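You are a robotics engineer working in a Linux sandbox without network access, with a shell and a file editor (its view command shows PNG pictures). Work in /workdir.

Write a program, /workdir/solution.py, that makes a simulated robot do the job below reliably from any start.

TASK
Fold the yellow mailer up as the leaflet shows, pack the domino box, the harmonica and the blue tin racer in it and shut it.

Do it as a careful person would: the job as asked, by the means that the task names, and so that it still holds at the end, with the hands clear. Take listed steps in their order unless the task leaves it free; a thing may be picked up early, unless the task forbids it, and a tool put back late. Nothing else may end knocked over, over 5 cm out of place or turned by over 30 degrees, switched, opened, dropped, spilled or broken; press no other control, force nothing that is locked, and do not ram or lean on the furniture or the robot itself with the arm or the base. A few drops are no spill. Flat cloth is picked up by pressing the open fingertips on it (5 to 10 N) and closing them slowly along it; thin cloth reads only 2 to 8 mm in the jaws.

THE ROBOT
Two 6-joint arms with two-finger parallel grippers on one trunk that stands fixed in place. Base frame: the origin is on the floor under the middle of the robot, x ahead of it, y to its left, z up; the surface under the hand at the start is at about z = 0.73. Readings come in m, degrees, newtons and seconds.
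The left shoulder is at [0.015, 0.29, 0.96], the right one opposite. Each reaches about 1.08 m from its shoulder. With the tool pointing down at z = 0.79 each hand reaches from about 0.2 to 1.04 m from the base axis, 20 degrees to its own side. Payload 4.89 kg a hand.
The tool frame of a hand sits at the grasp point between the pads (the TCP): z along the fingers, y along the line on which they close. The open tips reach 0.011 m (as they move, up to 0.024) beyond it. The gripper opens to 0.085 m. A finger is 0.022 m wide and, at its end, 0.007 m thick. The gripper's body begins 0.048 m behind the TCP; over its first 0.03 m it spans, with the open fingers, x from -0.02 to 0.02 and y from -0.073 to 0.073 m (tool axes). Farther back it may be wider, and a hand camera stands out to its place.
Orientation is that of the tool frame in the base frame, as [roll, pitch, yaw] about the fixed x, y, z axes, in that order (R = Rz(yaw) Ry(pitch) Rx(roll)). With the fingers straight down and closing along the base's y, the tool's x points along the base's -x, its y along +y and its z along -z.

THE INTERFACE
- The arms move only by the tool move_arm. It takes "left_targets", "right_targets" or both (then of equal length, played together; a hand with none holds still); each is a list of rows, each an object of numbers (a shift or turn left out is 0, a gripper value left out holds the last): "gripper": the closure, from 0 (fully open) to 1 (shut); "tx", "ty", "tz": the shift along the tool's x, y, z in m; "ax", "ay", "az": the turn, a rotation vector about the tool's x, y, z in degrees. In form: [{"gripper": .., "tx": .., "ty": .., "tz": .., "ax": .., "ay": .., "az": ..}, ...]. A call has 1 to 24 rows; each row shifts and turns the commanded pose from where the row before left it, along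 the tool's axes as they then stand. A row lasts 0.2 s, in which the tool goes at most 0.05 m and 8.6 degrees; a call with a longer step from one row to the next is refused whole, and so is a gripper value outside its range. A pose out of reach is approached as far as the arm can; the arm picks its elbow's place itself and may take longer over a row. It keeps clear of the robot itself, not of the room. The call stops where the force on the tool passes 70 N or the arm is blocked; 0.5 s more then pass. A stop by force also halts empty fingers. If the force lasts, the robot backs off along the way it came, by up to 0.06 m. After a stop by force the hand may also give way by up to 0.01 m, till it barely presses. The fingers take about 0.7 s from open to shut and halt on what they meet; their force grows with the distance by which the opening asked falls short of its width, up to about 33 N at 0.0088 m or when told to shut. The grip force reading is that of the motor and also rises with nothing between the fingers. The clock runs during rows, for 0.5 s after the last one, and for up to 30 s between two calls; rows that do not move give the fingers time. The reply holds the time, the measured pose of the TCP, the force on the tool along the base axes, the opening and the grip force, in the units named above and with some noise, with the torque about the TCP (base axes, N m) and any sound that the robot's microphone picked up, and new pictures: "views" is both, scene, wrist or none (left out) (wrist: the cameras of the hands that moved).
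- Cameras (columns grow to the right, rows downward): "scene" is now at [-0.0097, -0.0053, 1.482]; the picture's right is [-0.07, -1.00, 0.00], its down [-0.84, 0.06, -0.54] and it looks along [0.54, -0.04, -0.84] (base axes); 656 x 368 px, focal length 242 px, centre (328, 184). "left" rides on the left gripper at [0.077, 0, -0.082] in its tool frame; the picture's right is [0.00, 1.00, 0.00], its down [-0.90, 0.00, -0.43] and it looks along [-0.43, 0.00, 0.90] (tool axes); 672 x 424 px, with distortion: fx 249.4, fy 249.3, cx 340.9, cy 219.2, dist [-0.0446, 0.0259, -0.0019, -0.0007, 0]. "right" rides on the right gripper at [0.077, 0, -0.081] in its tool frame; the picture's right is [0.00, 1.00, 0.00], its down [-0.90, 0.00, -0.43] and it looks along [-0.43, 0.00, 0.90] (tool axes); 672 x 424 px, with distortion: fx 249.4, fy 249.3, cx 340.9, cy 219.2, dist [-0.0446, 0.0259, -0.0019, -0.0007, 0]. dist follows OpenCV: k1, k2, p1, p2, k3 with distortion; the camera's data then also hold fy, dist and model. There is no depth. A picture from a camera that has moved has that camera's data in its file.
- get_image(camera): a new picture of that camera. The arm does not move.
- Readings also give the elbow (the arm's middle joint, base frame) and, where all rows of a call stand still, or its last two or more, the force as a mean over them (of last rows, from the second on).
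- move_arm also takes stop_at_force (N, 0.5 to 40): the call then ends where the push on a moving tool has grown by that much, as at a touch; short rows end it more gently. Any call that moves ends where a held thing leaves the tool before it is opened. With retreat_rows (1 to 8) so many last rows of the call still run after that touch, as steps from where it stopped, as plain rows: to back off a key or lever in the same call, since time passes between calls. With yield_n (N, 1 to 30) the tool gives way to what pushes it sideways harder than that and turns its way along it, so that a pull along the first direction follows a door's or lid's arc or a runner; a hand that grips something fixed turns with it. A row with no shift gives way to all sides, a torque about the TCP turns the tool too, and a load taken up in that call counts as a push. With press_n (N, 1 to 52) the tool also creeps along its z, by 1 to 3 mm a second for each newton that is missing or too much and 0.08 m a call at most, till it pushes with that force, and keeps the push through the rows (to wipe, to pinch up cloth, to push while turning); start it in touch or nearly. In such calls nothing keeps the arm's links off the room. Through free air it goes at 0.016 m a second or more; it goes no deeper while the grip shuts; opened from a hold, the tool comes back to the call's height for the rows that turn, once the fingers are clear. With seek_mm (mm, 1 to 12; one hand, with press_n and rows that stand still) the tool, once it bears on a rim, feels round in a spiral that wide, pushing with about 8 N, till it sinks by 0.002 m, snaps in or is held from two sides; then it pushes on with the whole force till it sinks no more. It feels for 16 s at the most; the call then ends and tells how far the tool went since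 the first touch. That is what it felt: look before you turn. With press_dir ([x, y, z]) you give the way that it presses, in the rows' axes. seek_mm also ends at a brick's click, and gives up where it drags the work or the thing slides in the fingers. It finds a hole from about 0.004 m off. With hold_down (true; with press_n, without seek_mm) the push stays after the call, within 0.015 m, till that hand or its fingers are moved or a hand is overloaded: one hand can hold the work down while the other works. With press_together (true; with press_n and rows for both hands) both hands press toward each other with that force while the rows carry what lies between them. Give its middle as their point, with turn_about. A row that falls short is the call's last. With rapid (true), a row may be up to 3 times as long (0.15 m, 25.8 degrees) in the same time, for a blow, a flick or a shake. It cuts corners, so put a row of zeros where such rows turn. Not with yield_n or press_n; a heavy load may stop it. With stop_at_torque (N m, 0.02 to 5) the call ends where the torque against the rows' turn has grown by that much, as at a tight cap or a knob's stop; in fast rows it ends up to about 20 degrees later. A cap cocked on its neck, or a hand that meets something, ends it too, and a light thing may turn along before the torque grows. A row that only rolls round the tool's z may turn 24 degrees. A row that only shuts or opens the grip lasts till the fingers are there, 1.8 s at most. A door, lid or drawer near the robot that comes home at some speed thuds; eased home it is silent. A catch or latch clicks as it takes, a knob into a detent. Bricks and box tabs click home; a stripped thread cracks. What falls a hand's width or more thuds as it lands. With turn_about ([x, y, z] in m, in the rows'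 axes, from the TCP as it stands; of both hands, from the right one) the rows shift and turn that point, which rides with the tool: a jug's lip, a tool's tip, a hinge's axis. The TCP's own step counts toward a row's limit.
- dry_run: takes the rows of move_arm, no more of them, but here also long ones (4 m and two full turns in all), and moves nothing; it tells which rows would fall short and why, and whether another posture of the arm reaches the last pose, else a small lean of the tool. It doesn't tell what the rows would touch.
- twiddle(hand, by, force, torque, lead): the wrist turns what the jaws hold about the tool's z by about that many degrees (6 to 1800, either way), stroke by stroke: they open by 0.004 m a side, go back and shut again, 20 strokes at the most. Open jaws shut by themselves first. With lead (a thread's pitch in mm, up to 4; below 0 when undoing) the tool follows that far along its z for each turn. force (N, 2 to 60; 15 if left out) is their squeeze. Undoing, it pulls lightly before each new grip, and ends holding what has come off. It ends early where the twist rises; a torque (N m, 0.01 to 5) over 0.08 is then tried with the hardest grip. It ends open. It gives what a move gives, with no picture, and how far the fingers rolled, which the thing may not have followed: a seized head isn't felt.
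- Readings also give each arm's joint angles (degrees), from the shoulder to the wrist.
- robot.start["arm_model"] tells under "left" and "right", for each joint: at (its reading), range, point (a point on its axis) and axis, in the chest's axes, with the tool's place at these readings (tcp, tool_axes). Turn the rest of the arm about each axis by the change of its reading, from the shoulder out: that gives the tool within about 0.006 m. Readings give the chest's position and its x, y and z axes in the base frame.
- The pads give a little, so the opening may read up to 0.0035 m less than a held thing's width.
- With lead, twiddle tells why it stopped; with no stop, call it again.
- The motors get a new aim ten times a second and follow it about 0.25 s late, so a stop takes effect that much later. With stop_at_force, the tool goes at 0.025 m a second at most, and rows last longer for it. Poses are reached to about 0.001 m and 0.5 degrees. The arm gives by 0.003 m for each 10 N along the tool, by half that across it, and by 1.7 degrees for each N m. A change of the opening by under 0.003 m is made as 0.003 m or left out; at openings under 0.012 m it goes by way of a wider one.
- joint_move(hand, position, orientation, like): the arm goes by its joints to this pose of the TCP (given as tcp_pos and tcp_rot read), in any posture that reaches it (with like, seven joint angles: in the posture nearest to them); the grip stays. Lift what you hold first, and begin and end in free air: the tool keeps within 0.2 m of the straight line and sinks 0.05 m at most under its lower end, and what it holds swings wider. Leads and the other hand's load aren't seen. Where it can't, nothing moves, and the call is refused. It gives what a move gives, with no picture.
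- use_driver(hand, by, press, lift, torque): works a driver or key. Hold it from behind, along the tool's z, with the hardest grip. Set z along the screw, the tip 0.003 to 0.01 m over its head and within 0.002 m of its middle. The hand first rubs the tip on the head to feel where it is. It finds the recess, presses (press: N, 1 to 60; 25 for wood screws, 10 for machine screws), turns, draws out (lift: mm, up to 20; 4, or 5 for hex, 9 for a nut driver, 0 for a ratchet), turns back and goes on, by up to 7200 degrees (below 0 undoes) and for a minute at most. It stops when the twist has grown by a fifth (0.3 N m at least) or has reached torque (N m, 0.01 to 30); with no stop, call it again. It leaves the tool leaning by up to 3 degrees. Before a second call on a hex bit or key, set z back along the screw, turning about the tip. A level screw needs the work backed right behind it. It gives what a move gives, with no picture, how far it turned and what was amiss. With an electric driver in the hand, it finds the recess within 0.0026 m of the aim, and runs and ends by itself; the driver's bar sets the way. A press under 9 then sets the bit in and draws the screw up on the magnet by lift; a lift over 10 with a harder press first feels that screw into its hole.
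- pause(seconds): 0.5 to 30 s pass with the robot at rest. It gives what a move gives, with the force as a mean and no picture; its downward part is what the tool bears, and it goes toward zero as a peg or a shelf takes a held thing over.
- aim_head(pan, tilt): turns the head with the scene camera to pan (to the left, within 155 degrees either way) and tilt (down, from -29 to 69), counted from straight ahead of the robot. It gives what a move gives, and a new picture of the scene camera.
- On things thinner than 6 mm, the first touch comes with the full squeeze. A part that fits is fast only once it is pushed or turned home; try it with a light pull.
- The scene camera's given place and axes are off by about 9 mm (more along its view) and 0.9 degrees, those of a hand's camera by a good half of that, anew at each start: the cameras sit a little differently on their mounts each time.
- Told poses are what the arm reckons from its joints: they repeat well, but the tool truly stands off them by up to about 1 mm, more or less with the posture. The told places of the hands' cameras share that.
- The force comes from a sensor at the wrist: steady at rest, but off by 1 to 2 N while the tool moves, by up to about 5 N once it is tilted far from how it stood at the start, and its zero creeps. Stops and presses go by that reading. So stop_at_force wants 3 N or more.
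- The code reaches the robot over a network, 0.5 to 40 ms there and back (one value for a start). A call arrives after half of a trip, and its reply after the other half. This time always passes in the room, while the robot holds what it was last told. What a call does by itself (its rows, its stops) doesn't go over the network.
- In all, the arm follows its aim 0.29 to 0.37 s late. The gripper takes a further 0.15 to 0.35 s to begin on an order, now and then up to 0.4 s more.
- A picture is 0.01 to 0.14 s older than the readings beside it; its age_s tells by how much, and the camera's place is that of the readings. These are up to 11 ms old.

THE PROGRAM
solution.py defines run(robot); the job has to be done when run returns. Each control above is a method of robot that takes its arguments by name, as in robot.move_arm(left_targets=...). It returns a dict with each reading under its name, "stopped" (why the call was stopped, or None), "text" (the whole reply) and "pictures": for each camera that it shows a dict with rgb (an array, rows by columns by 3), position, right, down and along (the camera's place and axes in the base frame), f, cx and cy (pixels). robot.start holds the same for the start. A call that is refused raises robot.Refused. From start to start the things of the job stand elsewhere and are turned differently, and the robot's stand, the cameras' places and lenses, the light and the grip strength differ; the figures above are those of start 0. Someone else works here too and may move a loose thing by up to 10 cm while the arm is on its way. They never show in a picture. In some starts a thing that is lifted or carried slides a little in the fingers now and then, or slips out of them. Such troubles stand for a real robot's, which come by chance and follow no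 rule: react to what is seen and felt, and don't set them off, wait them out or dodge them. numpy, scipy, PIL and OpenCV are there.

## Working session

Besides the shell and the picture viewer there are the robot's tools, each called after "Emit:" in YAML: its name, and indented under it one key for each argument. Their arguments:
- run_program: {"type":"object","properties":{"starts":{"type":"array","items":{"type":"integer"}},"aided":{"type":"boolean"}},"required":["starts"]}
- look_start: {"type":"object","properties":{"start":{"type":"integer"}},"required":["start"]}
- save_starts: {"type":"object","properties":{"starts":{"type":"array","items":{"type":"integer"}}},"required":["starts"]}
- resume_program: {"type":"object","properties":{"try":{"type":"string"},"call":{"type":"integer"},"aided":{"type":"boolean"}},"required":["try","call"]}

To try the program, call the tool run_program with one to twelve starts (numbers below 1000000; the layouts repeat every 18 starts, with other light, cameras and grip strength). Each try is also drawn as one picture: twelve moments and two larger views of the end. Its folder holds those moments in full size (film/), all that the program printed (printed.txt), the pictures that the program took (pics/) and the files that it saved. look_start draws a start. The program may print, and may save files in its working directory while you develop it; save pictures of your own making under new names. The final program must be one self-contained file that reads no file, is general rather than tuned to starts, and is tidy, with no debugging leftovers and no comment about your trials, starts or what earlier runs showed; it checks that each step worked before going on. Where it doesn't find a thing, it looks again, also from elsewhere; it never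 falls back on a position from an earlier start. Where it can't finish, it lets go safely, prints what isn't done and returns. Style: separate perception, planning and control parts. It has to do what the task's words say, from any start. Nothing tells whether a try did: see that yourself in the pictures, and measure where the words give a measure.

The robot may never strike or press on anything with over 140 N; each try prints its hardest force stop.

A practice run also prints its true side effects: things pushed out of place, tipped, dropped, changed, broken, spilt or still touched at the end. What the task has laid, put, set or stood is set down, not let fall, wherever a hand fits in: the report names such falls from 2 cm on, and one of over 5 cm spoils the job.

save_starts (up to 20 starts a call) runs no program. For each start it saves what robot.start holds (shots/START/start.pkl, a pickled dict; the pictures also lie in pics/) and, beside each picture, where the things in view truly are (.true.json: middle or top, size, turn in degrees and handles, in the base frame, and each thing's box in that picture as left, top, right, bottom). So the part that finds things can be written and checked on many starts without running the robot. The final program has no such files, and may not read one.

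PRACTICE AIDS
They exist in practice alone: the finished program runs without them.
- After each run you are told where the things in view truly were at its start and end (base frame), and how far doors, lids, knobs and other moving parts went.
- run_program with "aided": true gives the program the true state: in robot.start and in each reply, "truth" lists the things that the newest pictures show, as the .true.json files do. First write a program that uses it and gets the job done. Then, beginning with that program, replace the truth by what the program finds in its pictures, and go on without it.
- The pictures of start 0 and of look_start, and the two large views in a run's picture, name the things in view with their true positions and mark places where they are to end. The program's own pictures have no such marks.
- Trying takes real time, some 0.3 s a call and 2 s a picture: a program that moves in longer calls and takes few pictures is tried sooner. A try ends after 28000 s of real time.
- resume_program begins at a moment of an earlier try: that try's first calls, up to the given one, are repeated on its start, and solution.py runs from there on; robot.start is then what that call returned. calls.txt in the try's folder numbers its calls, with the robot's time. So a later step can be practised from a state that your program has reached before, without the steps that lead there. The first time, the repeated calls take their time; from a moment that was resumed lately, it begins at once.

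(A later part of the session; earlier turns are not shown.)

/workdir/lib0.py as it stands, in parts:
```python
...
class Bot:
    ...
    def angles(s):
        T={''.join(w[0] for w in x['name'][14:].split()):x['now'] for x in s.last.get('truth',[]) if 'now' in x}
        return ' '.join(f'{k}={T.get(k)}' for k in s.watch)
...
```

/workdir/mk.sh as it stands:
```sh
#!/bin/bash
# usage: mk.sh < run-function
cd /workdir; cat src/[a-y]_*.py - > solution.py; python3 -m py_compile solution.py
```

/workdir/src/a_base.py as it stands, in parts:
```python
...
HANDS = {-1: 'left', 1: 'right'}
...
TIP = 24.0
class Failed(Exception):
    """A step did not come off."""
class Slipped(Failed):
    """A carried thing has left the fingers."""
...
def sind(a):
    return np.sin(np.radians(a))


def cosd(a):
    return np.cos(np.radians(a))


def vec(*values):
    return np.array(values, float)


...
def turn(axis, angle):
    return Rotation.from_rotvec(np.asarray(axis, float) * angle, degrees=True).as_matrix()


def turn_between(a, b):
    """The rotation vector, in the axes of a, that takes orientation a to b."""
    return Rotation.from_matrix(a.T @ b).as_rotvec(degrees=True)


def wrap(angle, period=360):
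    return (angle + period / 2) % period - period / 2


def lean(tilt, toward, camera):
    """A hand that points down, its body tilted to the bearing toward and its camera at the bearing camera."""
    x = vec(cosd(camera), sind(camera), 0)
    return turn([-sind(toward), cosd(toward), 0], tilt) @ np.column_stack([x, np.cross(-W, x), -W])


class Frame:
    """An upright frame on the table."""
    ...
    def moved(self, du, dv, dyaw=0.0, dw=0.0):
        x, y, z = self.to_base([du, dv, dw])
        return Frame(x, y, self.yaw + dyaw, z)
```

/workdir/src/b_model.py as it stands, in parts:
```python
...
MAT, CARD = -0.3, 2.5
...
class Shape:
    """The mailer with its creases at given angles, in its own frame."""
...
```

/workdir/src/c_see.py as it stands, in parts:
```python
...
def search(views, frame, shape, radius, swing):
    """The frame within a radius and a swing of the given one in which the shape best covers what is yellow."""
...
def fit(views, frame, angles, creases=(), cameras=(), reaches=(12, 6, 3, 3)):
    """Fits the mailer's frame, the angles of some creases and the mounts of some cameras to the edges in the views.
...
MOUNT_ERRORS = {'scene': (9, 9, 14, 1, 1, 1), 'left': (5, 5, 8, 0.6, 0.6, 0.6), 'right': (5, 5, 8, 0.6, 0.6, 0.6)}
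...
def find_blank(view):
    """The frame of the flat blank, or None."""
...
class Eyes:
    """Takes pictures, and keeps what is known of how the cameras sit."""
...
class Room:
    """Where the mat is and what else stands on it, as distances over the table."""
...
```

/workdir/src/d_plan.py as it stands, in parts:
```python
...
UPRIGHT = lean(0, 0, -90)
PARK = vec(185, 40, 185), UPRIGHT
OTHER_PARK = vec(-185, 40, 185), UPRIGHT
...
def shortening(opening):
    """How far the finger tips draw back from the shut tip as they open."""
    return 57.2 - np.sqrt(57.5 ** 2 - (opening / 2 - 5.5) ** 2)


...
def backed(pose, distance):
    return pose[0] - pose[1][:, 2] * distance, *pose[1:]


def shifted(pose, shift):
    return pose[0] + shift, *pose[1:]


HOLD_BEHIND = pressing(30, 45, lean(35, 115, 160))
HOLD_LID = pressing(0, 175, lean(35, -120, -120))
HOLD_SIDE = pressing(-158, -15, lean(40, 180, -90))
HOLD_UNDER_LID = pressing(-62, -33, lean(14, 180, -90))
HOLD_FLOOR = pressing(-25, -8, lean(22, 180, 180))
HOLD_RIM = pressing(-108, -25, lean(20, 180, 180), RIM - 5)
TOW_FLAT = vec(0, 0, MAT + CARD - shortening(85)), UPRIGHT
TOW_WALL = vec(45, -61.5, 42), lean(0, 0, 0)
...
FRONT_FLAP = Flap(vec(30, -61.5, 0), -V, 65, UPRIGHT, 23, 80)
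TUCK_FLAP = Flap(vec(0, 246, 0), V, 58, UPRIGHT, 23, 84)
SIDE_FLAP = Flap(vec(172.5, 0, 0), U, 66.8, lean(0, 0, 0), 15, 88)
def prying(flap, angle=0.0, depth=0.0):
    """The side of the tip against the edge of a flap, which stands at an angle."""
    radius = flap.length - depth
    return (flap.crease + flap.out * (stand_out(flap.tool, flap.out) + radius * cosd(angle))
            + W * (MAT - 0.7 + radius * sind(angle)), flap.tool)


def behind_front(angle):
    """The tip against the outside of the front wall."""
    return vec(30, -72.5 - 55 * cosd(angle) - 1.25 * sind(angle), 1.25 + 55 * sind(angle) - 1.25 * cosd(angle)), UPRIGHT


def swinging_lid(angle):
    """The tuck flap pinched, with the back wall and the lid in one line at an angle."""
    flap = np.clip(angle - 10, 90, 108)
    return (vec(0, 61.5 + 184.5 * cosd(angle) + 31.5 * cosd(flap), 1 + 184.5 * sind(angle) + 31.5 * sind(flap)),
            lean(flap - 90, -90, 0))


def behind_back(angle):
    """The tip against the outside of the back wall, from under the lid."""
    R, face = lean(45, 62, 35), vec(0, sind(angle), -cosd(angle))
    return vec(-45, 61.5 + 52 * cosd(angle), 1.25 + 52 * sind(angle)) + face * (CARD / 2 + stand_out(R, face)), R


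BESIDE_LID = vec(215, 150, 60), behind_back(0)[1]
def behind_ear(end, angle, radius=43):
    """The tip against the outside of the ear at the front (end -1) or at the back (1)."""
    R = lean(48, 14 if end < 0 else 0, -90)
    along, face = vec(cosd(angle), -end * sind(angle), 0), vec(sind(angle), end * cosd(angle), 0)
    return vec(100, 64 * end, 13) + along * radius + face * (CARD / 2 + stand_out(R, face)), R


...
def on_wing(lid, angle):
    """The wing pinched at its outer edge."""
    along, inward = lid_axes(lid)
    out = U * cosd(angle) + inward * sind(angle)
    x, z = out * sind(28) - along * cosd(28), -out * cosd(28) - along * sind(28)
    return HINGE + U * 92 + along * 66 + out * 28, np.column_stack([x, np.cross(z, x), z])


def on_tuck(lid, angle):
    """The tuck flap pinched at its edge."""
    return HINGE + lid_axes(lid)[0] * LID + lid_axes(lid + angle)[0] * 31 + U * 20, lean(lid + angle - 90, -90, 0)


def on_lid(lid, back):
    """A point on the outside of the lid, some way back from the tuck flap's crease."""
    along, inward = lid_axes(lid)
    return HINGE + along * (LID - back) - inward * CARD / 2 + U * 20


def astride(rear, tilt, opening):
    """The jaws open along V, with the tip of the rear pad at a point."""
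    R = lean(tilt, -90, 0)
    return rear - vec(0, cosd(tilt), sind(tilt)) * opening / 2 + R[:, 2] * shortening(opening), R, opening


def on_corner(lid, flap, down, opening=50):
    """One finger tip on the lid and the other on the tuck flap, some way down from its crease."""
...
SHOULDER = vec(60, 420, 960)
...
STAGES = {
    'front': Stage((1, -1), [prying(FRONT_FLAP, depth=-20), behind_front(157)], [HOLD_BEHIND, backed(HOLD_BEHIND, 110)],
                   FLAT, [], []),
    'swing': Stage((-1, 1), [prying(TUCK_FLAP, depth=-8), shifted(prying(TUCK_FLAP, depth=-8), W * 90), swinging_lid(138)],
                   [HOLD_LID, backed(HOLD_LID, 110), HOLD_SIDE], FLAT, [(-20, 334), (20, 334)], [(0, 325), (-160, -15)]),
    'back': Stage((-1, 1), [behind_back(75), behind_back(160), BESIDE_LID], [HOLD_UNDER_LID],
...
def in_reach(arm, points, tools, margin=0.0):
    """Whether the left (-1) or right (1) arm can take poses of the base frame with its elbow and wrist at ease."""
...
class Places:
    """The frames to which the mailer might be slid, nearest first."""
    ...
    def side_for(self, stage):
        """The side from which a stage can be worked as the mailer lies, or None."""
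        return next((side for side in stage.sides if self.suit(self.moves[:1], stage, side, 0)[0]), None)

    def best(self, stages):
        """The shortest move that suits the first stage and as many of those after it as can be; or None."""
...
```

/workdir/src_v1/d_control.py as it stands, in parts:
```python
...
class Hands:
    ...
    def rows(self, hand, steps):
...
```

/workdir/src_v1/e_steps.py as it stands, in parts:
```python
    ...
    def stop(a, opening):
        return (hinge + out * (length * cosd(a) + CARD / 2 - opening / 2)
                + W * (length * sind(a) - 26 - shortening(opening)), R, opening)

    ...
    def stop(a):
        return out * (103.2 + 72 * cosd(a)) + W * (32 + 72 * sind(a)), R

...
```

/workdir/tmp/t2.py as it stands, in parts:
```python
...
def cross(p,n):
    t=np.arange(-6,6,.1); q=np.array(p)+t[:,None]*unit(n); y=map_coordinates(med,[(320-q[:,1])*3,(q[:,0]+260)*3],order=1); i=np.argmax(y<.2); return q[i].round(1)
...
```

```bash
cd /workdir; cat > src/e_control.py <<'E'


# ---------------------------------------------------------------- control: the hands

STIFFNESS = 2.9


class Rig:
    """The robot, its last readings, the poses last asked of its hands, and the mailer's frame."""

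    def __init__(self, robot):
        self.robot, self.reply, self.frame = robot, robot.start, Frame(450, 0, -90)
        self.aims = {name: self.measured(name) for name in HANDS.values()}
        self.tares = {name: np.zeros(3) for name in HANDS.values()}

    def pair(self, side):
        """The hand on a side, and the other one, both moved as if that side were the right."""
        return Hand(self, side, side), Hand(self, -side, side)

    def measured(self, name):
        R = Rotation.from_euler('xyz', self.reply[name + '_tcp_rot'], degrees=True).as_matrix()
        return 1000 * np.array(self.reply[name + '_tcp_pos']) + R[:, 2] * TIP, R

    def force(self, name):
        return np.array(self.reply[name + '_contact_force']) - self.tares[name]

    def cut(self, name, stops, step, angle):
        """Cuts the way through stops, each (point, orientation, opening or None), into short steps."""
        (p, R), steps = self.aims[name], []
        for new_p, new_R, opening in stops:
            twist = turn_between(R, new_R)
            count = max(1, int(np.ceil(max(np.linalg.norm(new_p - p) / step, np.linalg.norm(twist) / angle) - 1e-6)))
            steps += [(p + (new_p - p) * k / count, R @ turn(twist, k / count), opening) for k in range(1, count + 1)]
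            p, R = new_p, new_R
        return steps

    def play(self, name, steps, **options):
        """Plays steps in one call. Tells why it was stopped, if it was."""
        (p, R), rows = self.aims[name], []
        for new_p, new_R, opening in steps:
            shift = R.T @ (new_p - new_R[:, 2] * TIP - p + R[:, 2] * TIP) / 1000
            rows.append(dict(zip(('tx', 'ty', 'tz', 'ax', 'ay', 'az'), map(float, (*shift, *turn_between(R, new_R))))))
            if opening is not None:
                rows[-1]['gripper'] = float(np.clip(1 - opening / 85, 0, 1))
            p, R = new_p, new_R
        try:
            self.reply = self.robot.move_arm(**{name + '_targets': rows}, **options)
        except self.robot.Refused as refusal:
            raise Failed(f'a move was refused: {refusal}')
        self.aims[name] = p, R
        if self.reply['stopped']:
            self.aims = {hand: self.measured(hand) for hand in self.aims}
        return self.reply['stopped']

    def follow(self, name, stops, step=44.0, angle=8.5, carrying=False, **options):
        """Moves a hand through stops of the base frame. Tells whether a touch that was asked for ended the move."""
        steps, other = self.cut(name, stops, step, angle), next(hand for hand in self.aims if hand != name)
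        resting = self.aims[other]
        while steps:
            stopped = self.play(name, steps[:24], **options)
            if stopped and 'left the tool' in stopped:
                if carrying:
                    raise Slipped('it slipped from the fingers')
                self.follow(other, [(*resting, None)], step=5)
                row = re.search(r'row (\d+)', stopped)
                steps = self.cut(name, steps[int(row.group(1)) - 1 if row else 0:], step, angle)
                continue
            if stopped and 'stop_at_force' in options:
                return True
            if stopped:
                raise Failed(f'the {name} hand was stopped: {stopped}')
            steps = steps[24:]
            if self.lags(name):
                self.play(name, [(*self.aims[name], None)] * 2)
            if self.lags(name):
                self.aims[name] = self.measured(name)
                raise Failed(f'the {name} hand fell short')
        return False

    def lags(self, name):
        (p, R), (aim, aim_R), load = self.measured(name), self.aims[name], np.linalg.norm(self.force(name))
        return np.linalg.norm(p - aim) > 9 + load / 1.5 or np.linalg.norm(turn_between(R, aim_R)) > 4 + load / 8

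    def wait(self, seconds):
        self.reply = self.robot.pause(seconds=seconds)


class Hand:
    """The left (-1) or right (1) hand, moved in the mailer's frame (side 1) or in its mirror image (side -1)."""

    def __init__(self, rig, arm, side):
        self.rig, self.arm, self.name = rig, arm, HANDS[arm]
        self.mirror, self.flip = vec(side, 1, 1), vec(1, side, 1)

    def to_base(self, p, R, opening=None):
        frame = self.rig.frame
        return frame.to_base(p * self.mirror), frame.axes @ (self.mirror[:, None] * R * self.flip), opening

    def from_base(self, p, R):
        frame = self.rig.frame
        return frame.from_base(p) * self.mirror, self.mirror[:, None] * (frame.axes.T @ R) * self.flip

    def pose(self):
        return self.from_base(*self.rig.measured(self.name))

    def aim(self):
        return self.from_base(*self.rig.aims[self.name])

    def force(self):
        return self.rig.force(self.name) @ self.rig.frame.axes * self.mirror

    def opening(self):
        return 1000 * self.rig.reply[self.name + '_gripper_width']

    def reaches(self, pose, margin=0.0):
        return in_reach(self.arm, *self.to_base(*pose)[:2], margin)

    def go(self, *stops, **options):
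        return self.rig.follow(self.name, [self.to_base(*stop) for stop in stops], **options)

    def grip(self, opening):
        self.go((*self.aim(), opening), self.aim(), self.aim())

    def swing(self, p, R, opening=None):
        """Stops on a straight line to a pose, along which the wrist rolls the way that keeps it from its stop."""
        def split(point, axes):
            axis = np.cross(-W, axes[:, 2])
            tilt = axis / max(np.linalg.norm(axis), 1e-9) * np.degrees(np.arccos(np.clip(-axes[2, 2], -1, 1)))
            camera, home = turn(tilt, -1) @ axes[:, 0], bearing(shoulder - point + 266 * axes[:, 2])
            return np.r_[point, tilt, home + wrap(bearing(camera) - home)]

        shoulder = self.from_base(SHOULDER * (1, -self.arm, 1), UPRIGHT)[0]
        a, b = split(*self.aim()), split(np.asarray(p, float), R)
        count = int(max(np.linalg.norm(b[:3] - a[:3]) / 43, np.linalg.norm(b[3:] - a[3:]) / 8.2)) + 1
        return [(x[:3], turn(x[3:6], 1) @ lean(0, 0, x[6]), opening) for x in np.linspace(a, b, count + 1)[1:]]

    def fly(self, p, R, opening=None, then=()):
        """Moves through free air, and at the end takes the readings as the hand's aim and as its zero of force."""
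        stops = [*self.swing(p, R, opening), *then]
        self.go(*stops, stops[-1], stops[-1], stops[-1])
        self.rig.aims[self.name] = self.rig.measured(self.name)
        self.rig.tares[self.name] = np.array(self.rig.reply[self.name + '_contact_force'])

    def wait(self, seconds):
        self.rig.wait(seconds)
E
cat > src/f_moves.py <<'E'


# ---------------------------------------------------------------- control: the moves

def hold(hand, pose, push=(0, 0), force=40):
    """Presses the shut tip on the card, with a push along the table."""
    (p, R), wanted = pose, vec(-push[0], -push[1], force)
    hand.fly(*backed(pose, 110), 0, then=[(p + W * 6, R)])
    aim = p - wanted / STIFFNESS
    hand.go((p, R), (aim, R), step=4)
    for _ in range(3):
        missing = wanted - hand.force()
        if np.linalg.norm(missing) < 4:
            break
        aim = aim - np.clip(missing / 3.3, -6, 6)
        hand.go((aim, R), step=4)
    if hand.force()[2] < force / 2 or abs(hand.pose()[0][2] - p[2]) > 7:
        raise Failed('the holding hand did not find the card where it should be')


def unhold(hand):
    pose = hand.pose()[0] + W * 6, hand.aim()[1]
    hand.go(shifted(pose, -W * 6), pose, backed(pose, 110))


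def bear(hand, aim, R, force):
    """Goes to an aim that lies under what the hand touches, and on till it bears down with the force."""
    for _ in range(4):
        hand.go((aim, R), step=2.5)
        missing = force - hand.force()[2]
        if missing < 3:
            break
        aim = aim - W * min(missing / 2.6, 6)


def insist(hand, p, R):
    """Leans on, against the arm's give, till the tip really is at a point."""
    for _ in range(3):
        error = p - hand.pose()[0]
        if np.linalg.norm(error) < 1 or np.linalg.norm(hand.force()) > 30:
            break
        hand.go((hand.aim()[0] + error, R), step=3)


def pinch(hand):
    hand.grip(0)
    if not 1.2 < hand.opening() < 7:
        raise Failed('the fingers shut without card between them')


def pry(hand, flap):
    """Presses the side of the tip on a flat flap's edge and takes the edge up by friction."""
    beside = prying(flap, depth=-6)
    hand.fly(*shifted(beside, W * 90), 0, then=[shifted(beside, W * 4)])
    for force in flap.force + vec(0, 3, 5, 7):
        depth = (force - 5) / STIFFNESS
        hand.go(beside, prying(flap, depth=-2), prying(flap, depth=depth), step=3)
        for _ in range(5):
            missing = force - hand.force() @ flap.out
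            if abs(missing) < 2:
                break
            depth += np.clip(missing / 3.2, -3, 4)
            hand.go(prying(flap, depth=depth), step=3)
        hand.go(*[prying(flap, angle, depth) for angle in (3, 6, 9, 12, 16, 20, 25)])
        if hand.force() @ flap.out > 6:
            break
        hand.go(shifted(beside, W * 30), shifted(beside, W * 4))
    else:
        raise Failed('a flap would not lift')
    hand.go(*[prying(flap, angle, depth) for angle in np.linspace(30, flap.top, 8)])
    pose = hand.pose()[0], flap.tool
    hand.go(pose, shifted(pose, flap.out * 2 + W * 12))


def scoop(hand, crease, out, length, R):
    """Stands a flap that slopes up on end between the open fingers, and pinches it."""
    def around(angle, opening):
        return (crease + out * (length * cosd(angle) + CARD / 2 - opening / 2)
                + W * (length * sind(angle) - 26 - shortening(opening)), R, opening)

    p = crease + out * (length - 24)
    hand.fly(p + W * (length + 22), R, 60, then=[(p + W * 10, R)])
    hand.go(*[around(angle, 60) for angle in (42, 54, 65, 75)], step=20)
    hand.go(around(80, 45), around(85, 30), around(88, 15), (crease + W * (length - 25), R, 0), step=10)
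    pinch(hand)


def push_front(hand, angle):
    """Folds the front wall, which slopes up, over to an angle, so that it springs back to upright."""
    hand.fly(vec(30, -150, 75), UPRIGHT, 0, then=[(vec(30, -150, 20), UPRIGHT)])
    hand.go((vec(30, -125, 22), UPRIGHT), (vec(30, -100, 37), UPRIGHT), step=25)
    hand.go(*map(behind_front, np.linspace(70, angle + 2.5, 9)), step=14)
    insist(hand, *behind_front(angle))
    hand.wait(8)
    hand.go(*map(behind_front, (140, 122, 105, 87, 70)), (vec(30, -110, 50), UPRIGHT), (vec(60, -110, 130), UPRIGHT), step=25)


def swing_lid(hand, start):
    """Swings the lid and the back wall up by the pinched tuck flap, and lets go."""
    hand.go(*map(swinging_lid, [a for a in (8, 16, 26, 38, 52, 66, 80, 95, 110, 125, 138) if a > start]), step=27)
    hand.wait(3)
    hand.go(*map(swinging_lid, (125, 110, 95, 80)), step=30)
    hand.grip(60)
    hand.go(shifted(swinging_lid(80), W * 60), (vec(200, 110, 280), swinging_lid(80)[1], 0))


def push_back(hand, angle):
    """Folds the back wall over to an angle from under the lid, so that it springs back to upright."""
    R = BESIDE_LID[1]
    hand.fly(*BESIDE_LID, 0, then=[(vec(-20, 150, 45), R)])
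    hand.go((vec(-45, 110, 45), R), behind_back(75), step=14)
    hand.go(*map(behind_back, np.linspace(90, angle + 1, 8)), step=7)
    insist(hand, *behind_back(angle))
    hand.wait(8)
    hand.go(*map(behind_back, (140, 122, 105, 87, 75)), (vec(-20, 155, 40), R), step=25)
    hand.go(BESIDE_LID, shifted(BESIDE_LID, vec(10, -90, 90)))


def push_ear(hand, end):
    """Folds an ear over so far that it springs back to square. Tells whether it was felt."""
    R = behind_ear(end, 0)[1]
    hand.fly(vec(210, 120 * end, 73), R, 0, then=[(vec(140, 120 * end, 13), R)])
    hand.go(behind_ear(end, -25, 50), behind_ear(end, -12, 46), *[behind_ear(end, a) for a in range(0, 156, 11)], step=14)
    hand.wait(6)
    felt = np.linalg.norm(hand.force())
    hand.go(*[behind_ear(end, a) for a in (135, 115, 95, 75)], (vec(150, 10 * end, 25), R), (vec(200, 0, 70), R))
    return felt > 1


def raise_side(hand):
    """Stands the outer wall up by the pinched inner one, and lets go."""
    def carried(angle):
        return vec(103.2 + 72 * cosd(angle), 0, 32 + 72 * sind(angle)), UPRIGHT

    hand.go(*map(carried, np.linspace(15, 88, 7)), step=16)
    top = carried(88)
    hand.go((*shifted(top, U * 20), 62), shifted(top, U * 25), shifted(top, U * 25), shifted(top, vec(50, 0, 50)))


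def roll_side(hand, tightness):
    """Rolls the inner wall over and down between the fingers, and presses its tabs into the floor's slots."""
    def jaws(outward, up, opening=62):
        return vec(outward + opening / 2, 0, up - shortening(opening)), UPRIGHT, opening

    def over(outer, inner):
        return jaws(111 + 72 * cosd(outer) + 50 * cosd(inner) + 1.25 * sind(inner), 1 + 72 * sind(outer) + 50 * sind(inner))

    hand.fly(*jaws(212, 145), then=[jaws(212, 80)])
    hand.go(over(45, 67), over(60, 84), over(74, 103), step=14)
    hand.go(over(82, 122), over(84, 140), over(84, 160), jaws(66, 74, 58), step=9)
    hand.go(jaws(66, 60, 52), jaws(69, 48, 44), jaws(76, 38, 33), jaws(85, 32, 22), step=4)
    p, R = vec(100, -25, 17), lean(28, 90, -90)
    hand.go((p - U * 2, R, 17), step=5, angle=5)
    hand.go((p, R, tightness), (p, R), (p, R))
    bear(hand, p + vec(0, -3.5, -20), R, 50)
    hand.wait(2)
    pose = hand.pose()[0] + W * 4, R
    hand.go(pose, step=4)
    hand.grip(50)
    hand.go(shifted(pose, W * 100))


def fold_wing(hand, lid, start, angle):
    """Pinches a wing and folds it over to an angle, so that it springs back to square."""
    def at(wing):
        return on_wing(np.interp(wing, (start, 150), (lid, max(lid, 65))), wing)

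    hand.fly(*backed(at(start), 65), 85)
    hand.go(at(start), step=20)
    pinch(hand)
    hand.go(*map(at, np.linspace(start, angle, 19)[1:]))
    hand.wait(8)
    hand.go(*map(at, np.linspace(angle, 90, 10)[1:]))
    hand.grip(50)
    hand.go(backed(at(90), 70))


def fold_tuck(hand, lid, start):
    """Pinches the tuck flap and breaks its crease in."""
    def at(flap):
        return on_tuck(np.interp(flap, (start, 104), (lid, 40)), flap)

    hand.fly(*backed(at(start), 60), 80)
    hand.go(at(start), step=20)
    pinch(hand)
    hand.go(*map(at, np.linspace(start, 104, 12)[1:]))
    hand.wait(3)
    hand.go(*map(at, np.linspace(104, 60, 7)[1:]))
    hand.grip(50)
    hand.go(backed(at(60), 65))


def shut_lid(hand, lid):
    """Brings the lid over with one finger, bends the tuck flap in with the other, and presses the lid home."""
    first = astride(on_lid(lid - 7, 8), -40, 85)
    hand.fly(*backed(first, 70), then=[first])
    hand.go(*[astride(on_lid(a, np.interp(a, (60, 110), (8, 27))), -40, 85) for a in np.linspace(lid, 118, 12)], step=16)
    hand.go(*[astride(on_lid(118, 27), -40, opening) for opening in (75, 62, 50, 50, 50)])
    hand.go(*[on_corner(*state) for state in ((122, 62, 30), (128, 72, 31), (134, 84, 32), (140, 96, 33),
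                                              (146, 110, 34), (152, 111, 34), (158, 110, 34))], step=4, angle=3)
    hand.go(*[astride(on_lid(158, 48), 20, opening) for opening in (60, 72, 85, 85)])
    press_lid(hand, 158)


def press_lid(hand, start):
    for angle in np.linspace(start, 182, 5)[1:]:
        hand.go(astride(on_lid(angle, 42), np.interp(angle, (158, 182), (20, 10)), 85), step=4, angle=4)
        if hand.force()[2] > 14:
            break
    hand.wait(5)
    pose = hand.aim()
    hand.go(shifted(pose, W * 20), step=7)
    hand.go(shifted(pose, W * 110))


def tow(hand, flat, du, dv, dyaw):
    """Slides the mailer: flat, under the pressing finger tips, and else by its pinched front wall."""
    p, R = TOW_FLAT if flat else TOW_WALL
    hand.fly(p + W * 90, R, 85 if flat else 40, then=[(p + W * 8, R)])
    if flat:
        bear(hand, p - W * 7, R, 25)
    else:
        hand.go((p, R))
        pinch(hand)
    p = hand.aim()[0]
    hand.go(*[(turn(W, dyaw * k) @ p + vec(du, dv, 0) * k, turn(W, dyaw * k) @ R) for k in np.linspace(0, 1, 9)[1:]],
            step=10, angle=4)
    if not flat:
        hand.grip(40)
    hand.go(shifted(hand.aim(), W * 100))


def pick(hand, p, direction, width):
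    R, p = lean(0, 0, -90 + wrap(direction + 90, 180)), p + W * (6 - shortening(width))
    hand.fly(p + W * 90, R, min(width + 26, 85))
    hand.go((p, R), step=25)
    hand.grip(0)
    hand.go((p + W * 20, R), (p + W * 105, R), step=20, carrying=True)


def place(hand, u, tilt, width):
    R = lean(tilt, 180, -90)
    p = vec(u, 4, MAT + CARD + width / 2 * abs(sind(tilt))) - R[:, 2] * (6 - shortening(width))
    hand.go(*hand.swing(vec(225, 0, 110), UPRIGHT), backed((p, R), 88), step=30, carrying=True)
    hand.go(backed((p, R), -4), step=5, stop_at_force=4, carrying=True)
    hand.grip(width + 8)
    hand.go(backed(hand.aim(), 25), backed(hand.aim(), 110), step=20)
E
python3 - <<'E'
p='src/a_base.py'; s=open(p).read()
s=s.replace('''def wrap(''','''def bearing(v):
    return np.degrees(np.arctan2(v[1], v[0]))


def wrap(''')
open(p,'w').write(s)
E
cat > src/g_job.py <<'E'


# ---------------------------------------------------------------- the job

class Job:
    def __init__(self, robot):
        self.rig, self.eyes, self.angles, self.room = Rig(robot), Eyes(robot), {}, None

    def park(self, side=1):
        worker, holder = self.rig.pair(side)
        worker.fly(*PARK, 0)
        holder.fly(*OTHER_PARK, 0)

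    def survey(self):
        """Finds the blank and what stands round it, and how the cameras sit."""
        for arm in HANDS:
            self.rig.pair(arm)[0].fly(vec(480, 20, 250), UPRIGHT, 0)
        self.rig.robot.aim_head(pan=0, tilt=55)
        views = self.eyes.look('scene')
        self.rig.frame = find_blank(views[0])
        self.park()
        views += self.eyes.look('left', 'right')
        self.rig.frame = fit(views, search(views[1:], self.rig.frame, Shape({}), 44, 6), {}, cameras=MOUNT_ERRORS)[0]
        for arm in HANDS:
            self.rig.pair(arm)[0].fly(vec(150, 110, 190), lean(0, 0, 35))
        views += self.eyes.look('left', 'right')
        self.rig.frame = fit(views, self.rig.frame, {}, cameras=MOUNT_ERRORS)[0]
        self.room = Room(views[0], self.rig.frame)
        self.park()

    def locate(self, expected={}, cameras=()):
        self.angles.update(expected)
        self.views = self.eyes.look(*cameras)
        self.rig.frame, self.angles, self.share = fit(self.views, self.rig.frame, self.angles, list(expected))

    def settle(self, name):
        """Slides the mailer, if need be, to where a stage can be worked. Returns the working and the holding hand."""
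        stages = list(STAGES.values())[list(STAGES).index(name):]
        for _ in range(4):
            places = Places(self.rig.frame, self.room)
            side = places.side_for(stages[0])
            if side:
                return self.rig.pair(side)
            move = places.best(stages)
            if move is None:
                break
            flat, target = self.angles.get('front', 0) < 60, self.rig.frame.moved(*move)
            grip = TOW_FLAT if flat else TOW_WALL
            ease = {arm: sum(in_reach(arm, frame.to_base(grip[0] * (arm, 1, 1)), frame.axes @ (grip[1] * vec(arm, 1, 1)[:, None]), margin)
                             for frame in (self.rig.frame, target) for margin in (0, 20, 40, 60)) for arm in HANDS}
            arm = max(ease, key=ease.get)
            self.rig.pair(arm)[1].fly(vec(-260, 20, 185), UPRIGHT)
            tow(self.rig.pair(arm)[0], flat, *move * (arm, 1, arm))
            self.rig.frame = target
            self.park(arm)
            self.locate()
        raise Failed('there is no place within reach to work on the mailer')

    def front(self):
        worker, holder = self.settle('front')
        hold(holder, HOLD_BEHIND, (0, -12), 45)
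        pry(worker, FRONT_FLAP)
        push_front(worker, 154.5)
        unhold(holder)
        self.park(worker.arm)
        self.locate({'front': 90})

    def swing(self):
        worker, holder = self.settle('swing')
        hold(holder, HOLD_LID, (0, 12), 45)
        pry(worker, TUCK_FLAP)
        scoop(worker, TUCK_FLAP.crease, V, 58, lean(0, 0, 0))
        unhold(holder)
        hold(holder, HOLD_SIDE, force=45)
        swing_lid(worker, 0)
        unhold(holder)
        self.park(worker.arm)
        self.locate({'back': 70, 'lid': 0, 'flap': 5})

    def back(self):
        worker, holder = self.settle('back')
        hold(holder, HOLD_UNDER_LID, (0, 6), 45)
        push_back(worker, 159)
        unhold(holder)
        self.park(worker.arm)
        self.locate({'back': 88, 'lid': -44, 'flap': 5})

    def ears(self, side):
        worker, holder = self.settle(('ears', side))
        hold(holder, HOLD_FLOOR)
        push_ear(worker, -1)
        push_ear(worker, 1)
        unhold(holder)
        self.park(side)
        self.locate({('ear', side, -1): 88, ('ear', side, 1): 88})

    def wall(self, side):
        worker, holder = self.settle(('wall', side))
        hold(holder, HOLD_FLOOR, (7, 0))
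        pry(worker, SIDE_FLAP)
        scoop(worker, vec(175.3, 0, 0), U, 64, UPRIGHT)
        raise_side(worker)
        self.locate({('outer', side): 45, ('top', side): 15, ('inner', side): 10})
        roll_side(worker, 9)
        unhold(holder)
        self.park(side)
        self.angles.update({('outer', side): 90, ('top', side): 90, ('inner', side): 90})
        self.locate({'lid': self.angles['lid']})

    def wing(self, side):
        worker, holder = self.settle(('wing', side))
        hold(holder, HOLD_RIM, (4, 0), 28)
        fold_wing(worker, self.angles['back'] + self.angles['lid'], 28, 149)
        unhold(holder)
        self.park(side)
        self.locate({('wing', side): 87, 'lid': self.angles['lid']})

    def lid(self):
        worker, holder = self.settle('lid')
        hold(holder, HOLD_RIM, (4, 0), 28)
        fold_tuck(worker, self.angles['back'] + self.angles['lid'], 28)
        worker.fly(*PARK, 0)
        self.locate({'flap': 57, 'lid': -45})
        shut_lid(worker, self.angles['back'] + self.angles['lid'])
        unhold(holder)
        self.park(worker.arm)
        self.angles.update({'flap': 90, ('wing', -1): 90, ('wing', 1): 90})
        self.locate({'lid': 90})
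E
cat > src/y_dev.py <<'E'


np.set_printoptions(precision=1,suppress=True,linewidth=200)
import inspect,pickle,time
def _things(r):
    t=r.get('truth',[]); return t['things'] if isinstance(t,dict) else t
def _key(n):
    w=n[14:].split(); s={'left':-1,'right':1}.get(w[0]); n=' '.join(w[1:] if s else w)
    return {'front wall':'front','back wall':'back','lid':'lid','tuck flap':'flap','front ear':('ear',s,-1),'back ear':('ear',s,1),'outer wall':('outer',s),'wall top':('top',s),'inner wall':('inner',s),'lid wing':('wing',s)}[n]
def _ab(k): return k if isinstance(k,str) else k[0][:3]+''.join('-+'[x>0] for x in k[1:])
class D:
    log=open('log.txt','w'); T={}; ang={}; calls=0; rig=None; looks=[]; job=None; pics=[]
def note(*a): print(*a,file=D.log,flush=True)
class Spy:
    def __init__(s,r): s.r=r; s.start=r.start; s.Refused=r.Refused
    def __getattr__(s,n):
        def f(**k):
            r=getattr(s.r,n)(**k); D.calls+=1
            for x in _things(r):
                D.T[x['name']]=x
                if 'now' in x: D.ang[_key(x['name'])]=x['now']
            return r
        return f
_go=Hand.go
def go(s,*a,**k):
    tag=[f.function for f in inspect.stack(0)[1:5] if f.function not in('go','fly','grip')][0]; old=dict(D.ang)
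    try: return _go(s,*a,**k)
    finally:
        (p,R),(c,C)=s.pose(),s.aim(); r=s.rig.reply
        note(f"#{D.calls} {tag[:10]:10s} {r['clock']:.0f} {s.name[0]}",p,'e',p-c,'%.1f'%np.linalg.norm(turn_between(R,C)),'F',s.force().round(0),'w%.0f'%s.opening(),(r['stopped'] or '')[:70],' '.join(l for l in r['text'].split('\n') if 'sound' in l or 'heard' in l or 'short' in l)[:140],' '.join(f'{_ab(k)}={v:.0f}' for k,v in D.ang.items() if abs(v-old.get(k,0))>1.5))
Hand.go=go
def true_frame():
    m=D.T.get('yellow mailer')
    return m and Frame(*(1000*np.array(m['centre'][:2])),m['yaw'])
_look=Eyes.look
def look(s,*c):
    v=_look(s,*c); D.pics=[dict(camera=x.camera,rgb=np.uint8(x.rgb),position=x.position/1000,right=x.axes[0],down=x.axes[1],along=x.axes[2],f=x.focal[0],fy=x.focal[1],cx=x.centre[0],cy=x.centre[1],dist=x.distortion) for x in v]
    j=D.job; f=j.rig.frame; t=true_frame()
    pickle.dump(dict(pics=D.pics,tag=[x.function for x in inspect.stack(0)[1:5]],mounts={k:m.copy() for k,m in s.mounts.items()},frame=(*f.origin[:2],f.yaw),angles=dict(j.angles),true=t and (*t.origin[:2],t.yaw),true_angles=dict(D.ang),things=dict(D.T)),open(f'look{D.calls:03d}.pkl','wb'))
    return v
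Eyes.look=look
def state(j):
    f=j.rig.frame; pickle.dump(dict(frame=(*f.origin[:2],f.yaw),angles=j.angles,mounts=j.eyes.mounts,room=j.room and j.room.__dict__,extra={k:v for k,v in j.__dict__.items() if k in('packed',)}),open(f'state{D.calls:03d}.pkl','wb'))
_locate=Job.locate
def locate(s,*a,**k):
    old=dict(s.angles); t0=time.process_time(); r=_locate(s,*a,**k); t=true_frame(); f=s.rig.frame
    note(f"== #{D.calls} {inspect.stack(0)[1].function} at {f.origin[0]:.0f},{f.origin[1]:.0f},{f.yaw:.0f}",*(('err',f.from_base(t.origin)[:2],'%.1f'%(t.yaw-f.yaw)) if t else ()),'share %.2f cpu %.1f'%(s.share,time.process_time()-t0),' '.join(f"{_ab(k)}={v:.0f}/{D.ang.get(k,np.nan):.0f}" for k,v in s.angles.items() if old.get(k)!=v or abs(v-D.ang.get(k,v))>4))
    state(s); return r
Job.locate=locate
def dev(f,resume=None):
    def run(robot):
        j=D.job=Job(Spy(robot))
        if resume:
            s=pickle.loads(bytes.fromhex(resume[1])); D.calls=resume[0]; j.rig.frame=Frame(*s['frame']); j.angles=s['angles']; j.eyes.mounts=s['mounts']; j.__dict__.update(s['extra'])
            j.room=Room.__new__(Room); j.room.__dict__=s['room']
        try: f(j)
        except Failed as e: print('FAILED',e); note('FAILED',e); j.eyes.look()
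    return run
def true_pack(j):
    h=j.rig.pair(1)[0]; j.rig.pair(1)[1].fly(vec(-260,0,185),UPRIGHT)
    for n,u,t,w in (('harmonica',-56,-15,28),('blue tin racer',56,12,24),('domino box',-2,0,50)):
        for k in range(3):
            try:
                x=D.T[n]; p=j.rig.frame.from_base(1000*np.array(x['centre'])); d=x['yaw']-j.rig.frame.yaw; R=lean(0,0,-90+wrap(d+90,180))
                h.fly(vec(240,0,150),UPRIGHT,85); h.fly(p*(1,1,0)+W*150,R,85); j.eyes.look('right','scene'); x=D.T[n]; p=j.rig.frame.from_base(1000*np.array(x['centre'])); d=x['yaw']-j.rig.frame.yaw
                pick(h,p,d,w); j.eyes.look('right'); place(h,u,t,w); break
            except Slipped: note('slipped')
    j.park(); j.locate()
E
./mk.sh <<'E'
def whole(j):
    j.survey(); j.locate(); j.front(); j.swing(); j.back(); j.ears(1); j.ears(-1); j.wall(-1); j.wall(1); true_pack(j); j.wing(1); j.wing(-1); j.lid()
run=dev(whole)
E
```

```text
(no output)
```

Emit:
run_program:
  starts: [6,17,1]
  aided: true

```text
start 6: the program ran to its end; ended at 528 s after 269 calls; force stops 0; side effects: toy box right dust is still touched; toy box left side is still touched; toy box left roll is still touched; picture: runs/040_start6/film.png
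truly, at the start (base frame, m): yellow mailer middle [0.455, 0.099, 0.731], turned -93.0 degrees; domino box middle [0.377, -0.25, 0.748], turned -103.0 degrees; yellow mailer inside top [0.459, 0.099, 0.733], turned -93.0 degrees; harmonica middle [0.541, -0.297, 0.748], turned -102.0 degrees; blue tin racer middle [0.464, -0.275, 0.748], turned -112.0 degrees; yellow mailer back wall middle [0.549, 0.094, 0.731], turned to -0.0 degrees (shut 90.0, open 0.0); yellow mailer lid middle [0.641, 0.09, 0.731], turned to -0.0 degrees (shut 90.0, open 0.0); yellow mailer left back ear middle [0.554, 0.222, 0.731], turned to 0.0 degrees (shut 90.0, open 0.0); yellow mailer left lid wing middle [0.648, 0.206, 0.731], turned to 0.0 degrees (shut 90.0, open 0.0); yellow mailer tuck flap middle [0.73, 0.085, 0.731], turned to -0.0 degrees (shut 90.0, open 0.0); yellow mailer right lid wing middle [0.636, -0.027, 0.731], turned to 0.0 degrees (shut 90.0, open 0.0); yellow mailer right back ear middle [0.541, -0.033, 0.731], turned to 0.0 degrees (shut 90.0, open 0.0); yellow mailer left outer wall middle [0.462, 0.235, 0.731], turned to 0.0 degrees (shut 90.0, open 0.0); yellow mailer left wall top middle [0.464, 0.271, 0.731], turned to 0.0 degrees (shut 90.0, open 0.0); yellow mailer right outer wall middle [0.448, -0.037, 0.731], turned to 0.0 degrees (shut 90.0, open 0.0); yellow mailer left inner wall middle [0.465, 0.306, 0.731], turned to 0.0 degrees (shut 90.0, open 0.0)
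truly, at the end (base frame, m): yellow mailer middle [0.454, 0.104, 0.732], turned -93.0 degrees; domino box middle [0.456, 0.108, 0.744], turned 176.0 degrees; yellow mailer inside top [0.458, 0.104, 0.734], turned -93.0 degrees; harmonica middle [0.462, 0.159, 0.744], turned 175.0 degrees; blue tin racer middle [0.455, 0.052, 0.744], turned 176.0 degrees; yellow mailer right lid wing middle [0.521, 0.027, 0.86], turned to 137.5 degrees (shut 90.0, open 0.0); yellow mailer left wall top middle [0.46, 0.203, 0.796], turned to 90.2 degrees (shut 90.0, open 0.0); yellow mailer left outer wall middle [0.46, 0.207, 0.764], turned to 90.4 degrees (shut 90.0, open 0.0); yellow mailer left inner wall middle [0.46, 0.2, 0.764], turned to 89.1 degrees (shut 90.0, open 0.0); yellow mailer lid middle [0.54, 0.1, 0.851], turned to -26.8 degrees (shut 90.0, open 0.0); yellow mailer tuck flap middle [0.576, 0.098, 0.932], turned to 4.5 degrees (shut 90.0, open 0.0); yellow mailer right wall top middle [0.448, 0.004, 0.798], turned to 89.2 degrees (shut 90.0, open 0.0); yellow mailer left lid wing middle [0.547, 0.216, 0.851], turned to 0.3 degrees (shut 90.0, open 0.0); yellow mailer right back ear middle [0.481, 0.002, 0.764], turned to 89.6 degrees (shut 90.0, open 0.0); yellow mailer back wall middle [0.515, 0.1, 0.765], turned to 91.2 degrees (shut 90.0, open 0.0); yellow mailer front wall middle [0.392, 0.108, 0.765], turned to 89.4 degrees (shut 90.0, open 0.0)
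truly, parts that move: yellow mailer back wall turns from 90 (shut) to 0 (open) degrees: -0 at the start, -0.1 to 159.5 on the way, 91.2 at the end; yellow mailer lid turns from 90 (shut) to 0 (open) degrees: -0 at the start, -81.9 to 5.8 on the way, -26.8 at the end; yellow mailer left back ear turns from 90 (shut) to 0 (open) degrees: 0 at the start, -73.3 to 151.5 on the way, 90 at the end; yellow mailer left lid wing turns from 90 (shut) to 0 (open) degrees: 0 at the start, 0 to 0.5 on the way, 0.3 at the end; yellow mailer tuck flap turns from 90 (shut) to 0 (open) degrees: -0 at the start, -31.2 to 91.3 on the way, 4.5 at the end; yellow mailer right lid wing turns from 90 (shut) to 0 (open) degrees: 0 at the start, -3.4 to 137.5 on the way, 137.5 at the end; yellow mailer right back ear turns from 90 (shut) to 0 (open) degrees: 0 at the start, -73.3 to 152.4 on the way, 89.6 at the end; yellow mailer left outer wall turns from 90 (shut) to 0 (open) degrees: 0 at the start, 0 to 90.9 on the way, 90.4 at the end
FAILED the right hand fell short

start 17: the program ran to its end; ended at 217 s after 108 calls; force stops 0; side effects: toy box is still touched; picture: runs/040_start17/film.png
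truly, at the start (base frame, m): yellow mailer middle [0.417, 0.101, 0.731], turned -89.0 degrees; domino box middle [0.452, -0.212, 0.748], turned -88.0 degrees; yellow mailer inside top [0.421, 0.101, 0.733], turned -89.0 degrees; harmonica middle [0.622, -0.214, 0.748], turned -87.0 degrees; blue tin racer middle [0.542, -0.213, 0.748], turned -97.0 degrees; posting board middle [0.522, -0.213, 0.734], turned -91.0 degrees; yellow mailer back wall middle [0.511, 0.102, 0.731], turned to -0.0 degrees (shut 90.0, open 0.0); yellow mailer lid middle [0.603, 0.104, 0.731], turned to -0.0 degrees (shut 90.0, open 0.0); yellow mailer left lid wing middle [0.602, 0.22, 0.731], turned to 0.0 degrees (shut 90.0, open 0.0); yellow mailer left back ear middle [0.507, 0.23, 0.731], turned to 0.0 degrees (shut 90.0, open 0.0); yellow mailer right lid wing middle [0.606, -0.012, 0.731], turned to 0.0 degrees (shut 90.0, open 0.0); yellow mailer right back ear middle [0.511, -0.025, 0.731], turned to 0.0 degrees (shut 90.0, open 0.0); yellow mailer tuck flap middle [0.692, 0.105, 0.731], turned to -0.0 degrees (shut 90.0, open 0.0); yellow mailer right inner wall middle [0.42, -0.106, 0.731], turned to 0.0 degrees (shut 90.0, open 0.0); yellow mailer left outer wall middle [0.415, 0.237, 0.731], turned to 0.0 degrees (shut 90.0, open 0.0); yellow mailer right outer wall middle [0.419, -0.035, 0.731], turned to 0.0 degrees (shut 90.0, open 0.0)
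truly, at the end (base frame, m): yellow mailer middle [0.392, 0.15, 0.731], turned -104.0 degrees; domino box middle [0.452, -0.212, 0.748], turned -88.0 degrees; yellow mailer inside top [0.395, 0.149, 0.733], turned -104.0 degrees; harmonica middle [0.622, -0.214, 0.748], turned -87.0 degrees; blue tin racer middle [0.542, -0.213, 0.748], turned -97.0 degrees; yellow mailer front wall middle [0.332, 0.165, 0.764], turned to 89.8 degrees (shut 90.0, open 0.0); yellow mailer back wall middle [0.453, 0.134, 0.764], turned to 87.3 degrees (shut 90.0, open 0.0); yellow mailer left outer wall middle [0.425, 0.282, 0.731], turned to 0.0 degrees (shut 90.0, open 0.0); yellow mailer left front ear middle [0.346, 0.287, 0.763], turned to -35.3 degrees (shut 90.0, open 0.0); yellow mailer right front ear middle [0.286, 0.05, 0.763], turned to -35.3 degrees (shut 90.0, open 0.0); yellow mailer left back ear middle [0.499, 0.247, 0.762], turned to -40.0 degrees (shut 90.0, open 0.0); yellow mailer left wall top middle [0.434, 0.316, 0.732], turned to -0.0 degrees (shut 90.0, open 0.0); yellow mailer right inner wall middle [0.341, -0.051, 0.732], turned to 0.1 degrees (shut 90.0, open 0.0); yellow mailer lid middle [0.495, 0.124, 0.839], turned to -41.9 degrees (shut 90.0, open 0.0); yellow mailer right wall top middle [0.349, -0.017, 0.732], turned to 0.4 degrees (shut 90.0, open 0.0); yellow mailer left lid wing middle [0.524, 0.236, 0.84], turned to 0.5 degrees (shut 90.0, open 0.0)
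truly, parts that move: yellow mailer back wall turns from 90 (shut) to 0 (open) degrees: -0 at the start, -0.1 to 159.1 on the way, 87.3 at the end; yellow mailer lid turns from 90 (shut) to 0 (open) degrees: -0 at the start, -82.7 to 6.1 on the way, -41.9 at the end; yellow mailer left lid wing turns from 90 (shut) to 0 (open) degrees: 0 at the start, 0 to 0.5 on the way, 0.5 at the end; yellow mailer left back ear turns from 90 (shut) to 0 (open) degrees: 0 at the start, -71.9 to 0.4 on the way, -40 at the end; yellow mailer right lid wing turns from 90 (shut) to 0 (open) degrees: 0 at the start, -3.5 to 0.6 on the way, -1.5 at the end; yellow mailer right back ear turns from 90 (shut) to 0 (open) degrees: 0 at the start, -71.9 to 0.2 on the way, -40 at the end; yellow mailer tuck flap turns from 90 (shut) to 0 (open) degrees: -0 at the start, -31.6 to 89.9 on the way, 4.7 at the end; yellow mailer right inner wall turns from 90 (shut) to 0 (open) degrees: 0 at the start, 0 to 0.1 on the way, 0.1 at the end
FAILED the right hand fell short

start 1: the program ran to its end; ended at 596 s after 306 calls; force stops 0; side effects: toy box right dust is still touched; toy box left side is still touched; toy box left roll is still touched; picture: runs/040_start1/film.png
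truly, at the start (base frame, m): yellow mailer middle [0.379, 0.093, 0.731], turned -67.0 degrees; domino box middle [0.343, -0.237, 0.748], turned -109.0 degrees; yellow mailer inside top [0.382, 0.095, 0.733], turned -67.0 degrees; harmonica middle [0.501, -0.301, 0.748], turned -108.0 degrees; blue tin racer middle [0.426, -0.271, 0.748], turned -118.0 degrees; yellow mailer tuck flap middle [0.631, 0.203, 0.731], turned to -0.0 degrees (shut 90.0, open 0.0); yellow mailer lid middle [0.55, 0.167, 0.731], turned to -0.0 degrees (shut 90.0, open 0.0); yellow mailer right lid wing middle [0.597, 0.061, 0.731], turned to 0.0 degrees (shut 90.0, open 0.0); yellow mailer back wall middle [0.465, 0.131, 0.731], turned to -0.0 degrees (shut 90.0, open 0.0); yellow mailer left lid wing middle [0.504, 0.274, 0.731], turned to 0.0 degrees (shut 90.0, open 0.0); yellow mailer right back ear middle [0.514, 0.013, 0.731], turned to 0.0 degrees (shut 90.0, open 0.0); yellow mailer left back ear middle [0.413, 0.247, 0.731], turned to 0.0 degrees (shut 90.0, open 0.0); yellow mailer right outer wall middle [0.433, -0.031, 0.731], turned to 0.0 degrees (shut 90.0, open 0.0); yellow mailer right wall top middle [0.447, -0.064, 0.731], turned to 0.0 degrees (shut 90.0, open 0.0); mailer leaflet middle [0.877, -0.059, 0.863], turned -94.0 degrees; yellow mailer left outer wall middle [0.325, 0.218, 0.731], turned to 0.0 degrees (shut 90.0, open 0.0)
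truly, at the end (base frame, m): yellow mailer middle [0.449, 0.123, 0.732], turned -87.0 degrees; domino box middle [0.455, 0.125, 0.744], turned -177.0 degrees; yellow mailer inside top [0.453, 0.123, 0.734], turned -87.0 degrees; harmonica middle [0.453, 0.176, 0.744], turned -177.0 degrees; blue tin racer middle [0.458, 0.07, 0.744], turned -176.0 degrees; yellow mailer right lid wing middle [0.526, 0.054, 0.859], turned to 137.6 degrees (shut 90.0, open 0.0); yellow mailer left wall top middle [0.444, 0.222, 0.796], turned to 91.0 degrees (shut 90.0, open 0.0); yellow mailer left outer wall middle [0.443, 0.226, 0.764], turned to 90.4 degrees (shut 90.0, open 0.0); yellow mailer left inner wall middle [0.444, 0.219, 0.764], turned to 88.4 degrees (shut 90.0, open 0.0); yellow mailer lid middle [0.536, 0.129, 0.851], turned to -27.3 degrees (shut 90.0, open 0.0); yellow mailer tuck flap middle [0.573, 0.131, 0.931], turned to 4.3 degrees (shut 90.0, open 0.0); yellow mailer right wall top middle [0.455, 0.023, 0.798], turned to 88.7 degrees (shut 90.0, open 0.0); yellow mailer left lid wing middle [0.529, 0.245, 0.851], turned to 0.3 degrees (shut 90.0, open 0.0); yellow mailer right back ear middle [0.489, 0.025, 0.763], turned to 89.6 degrees (shut 90.0, open 0.0); yellow mailer back wall middle [0.51, 0.127, 0.765], turned to 91.1 degrees (shut 90.0, open 0.0); yellow mailer front wall middle [0.388, 0.119, 0.764], turned to 89.4 degrees (shut 90.0, open 0.0)
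truly, parts that move: yellow mailer tuck flap turns from 90 (shut) to 0 (open) degrees: -0 at the start, -31.4 to 90.5 on the way, 4.3 at the end; yellow mailer lid turns from 90 (shut) to 0 (open) degrees: -0 at the start, -82 to 5.6 on the way, -27.3 at the end; yellow mailer right lid wing turns from 90 (shut) to 0 (open) degrees: 0 at the start, -3.7 to 137.6 on the way, 137.6 at the end; yellow mailer back wall turns from 90 (shut) to 0 (open) degrees: -0 at the start, -0.1 to 159.3 on the way, 91.1 at the end; yellow mailer left lid wing turns from 90 (shut) to 0 (open) degrees: 0 at the start, 0 to 0.5 on the way, 0.3 at the end; yellow mailer right back ear turns from 90 (shut) to 0 (open) degrees: 0 at the start, -72.5 to 153.4 on the way, 89.6 at the end; yellow mailer left back ear turns from 90 (shut) to 0 (open) degrees: 0 at the start, -72.5 to 152 on the way, 90 at the end; yellow mailer right outer wall turns from 90 (shut) to 0 (open) degrees: 0 at the start, -0.6 to 90.5 on the way, 89.6 at the end
FAILED the right hand fell short
```

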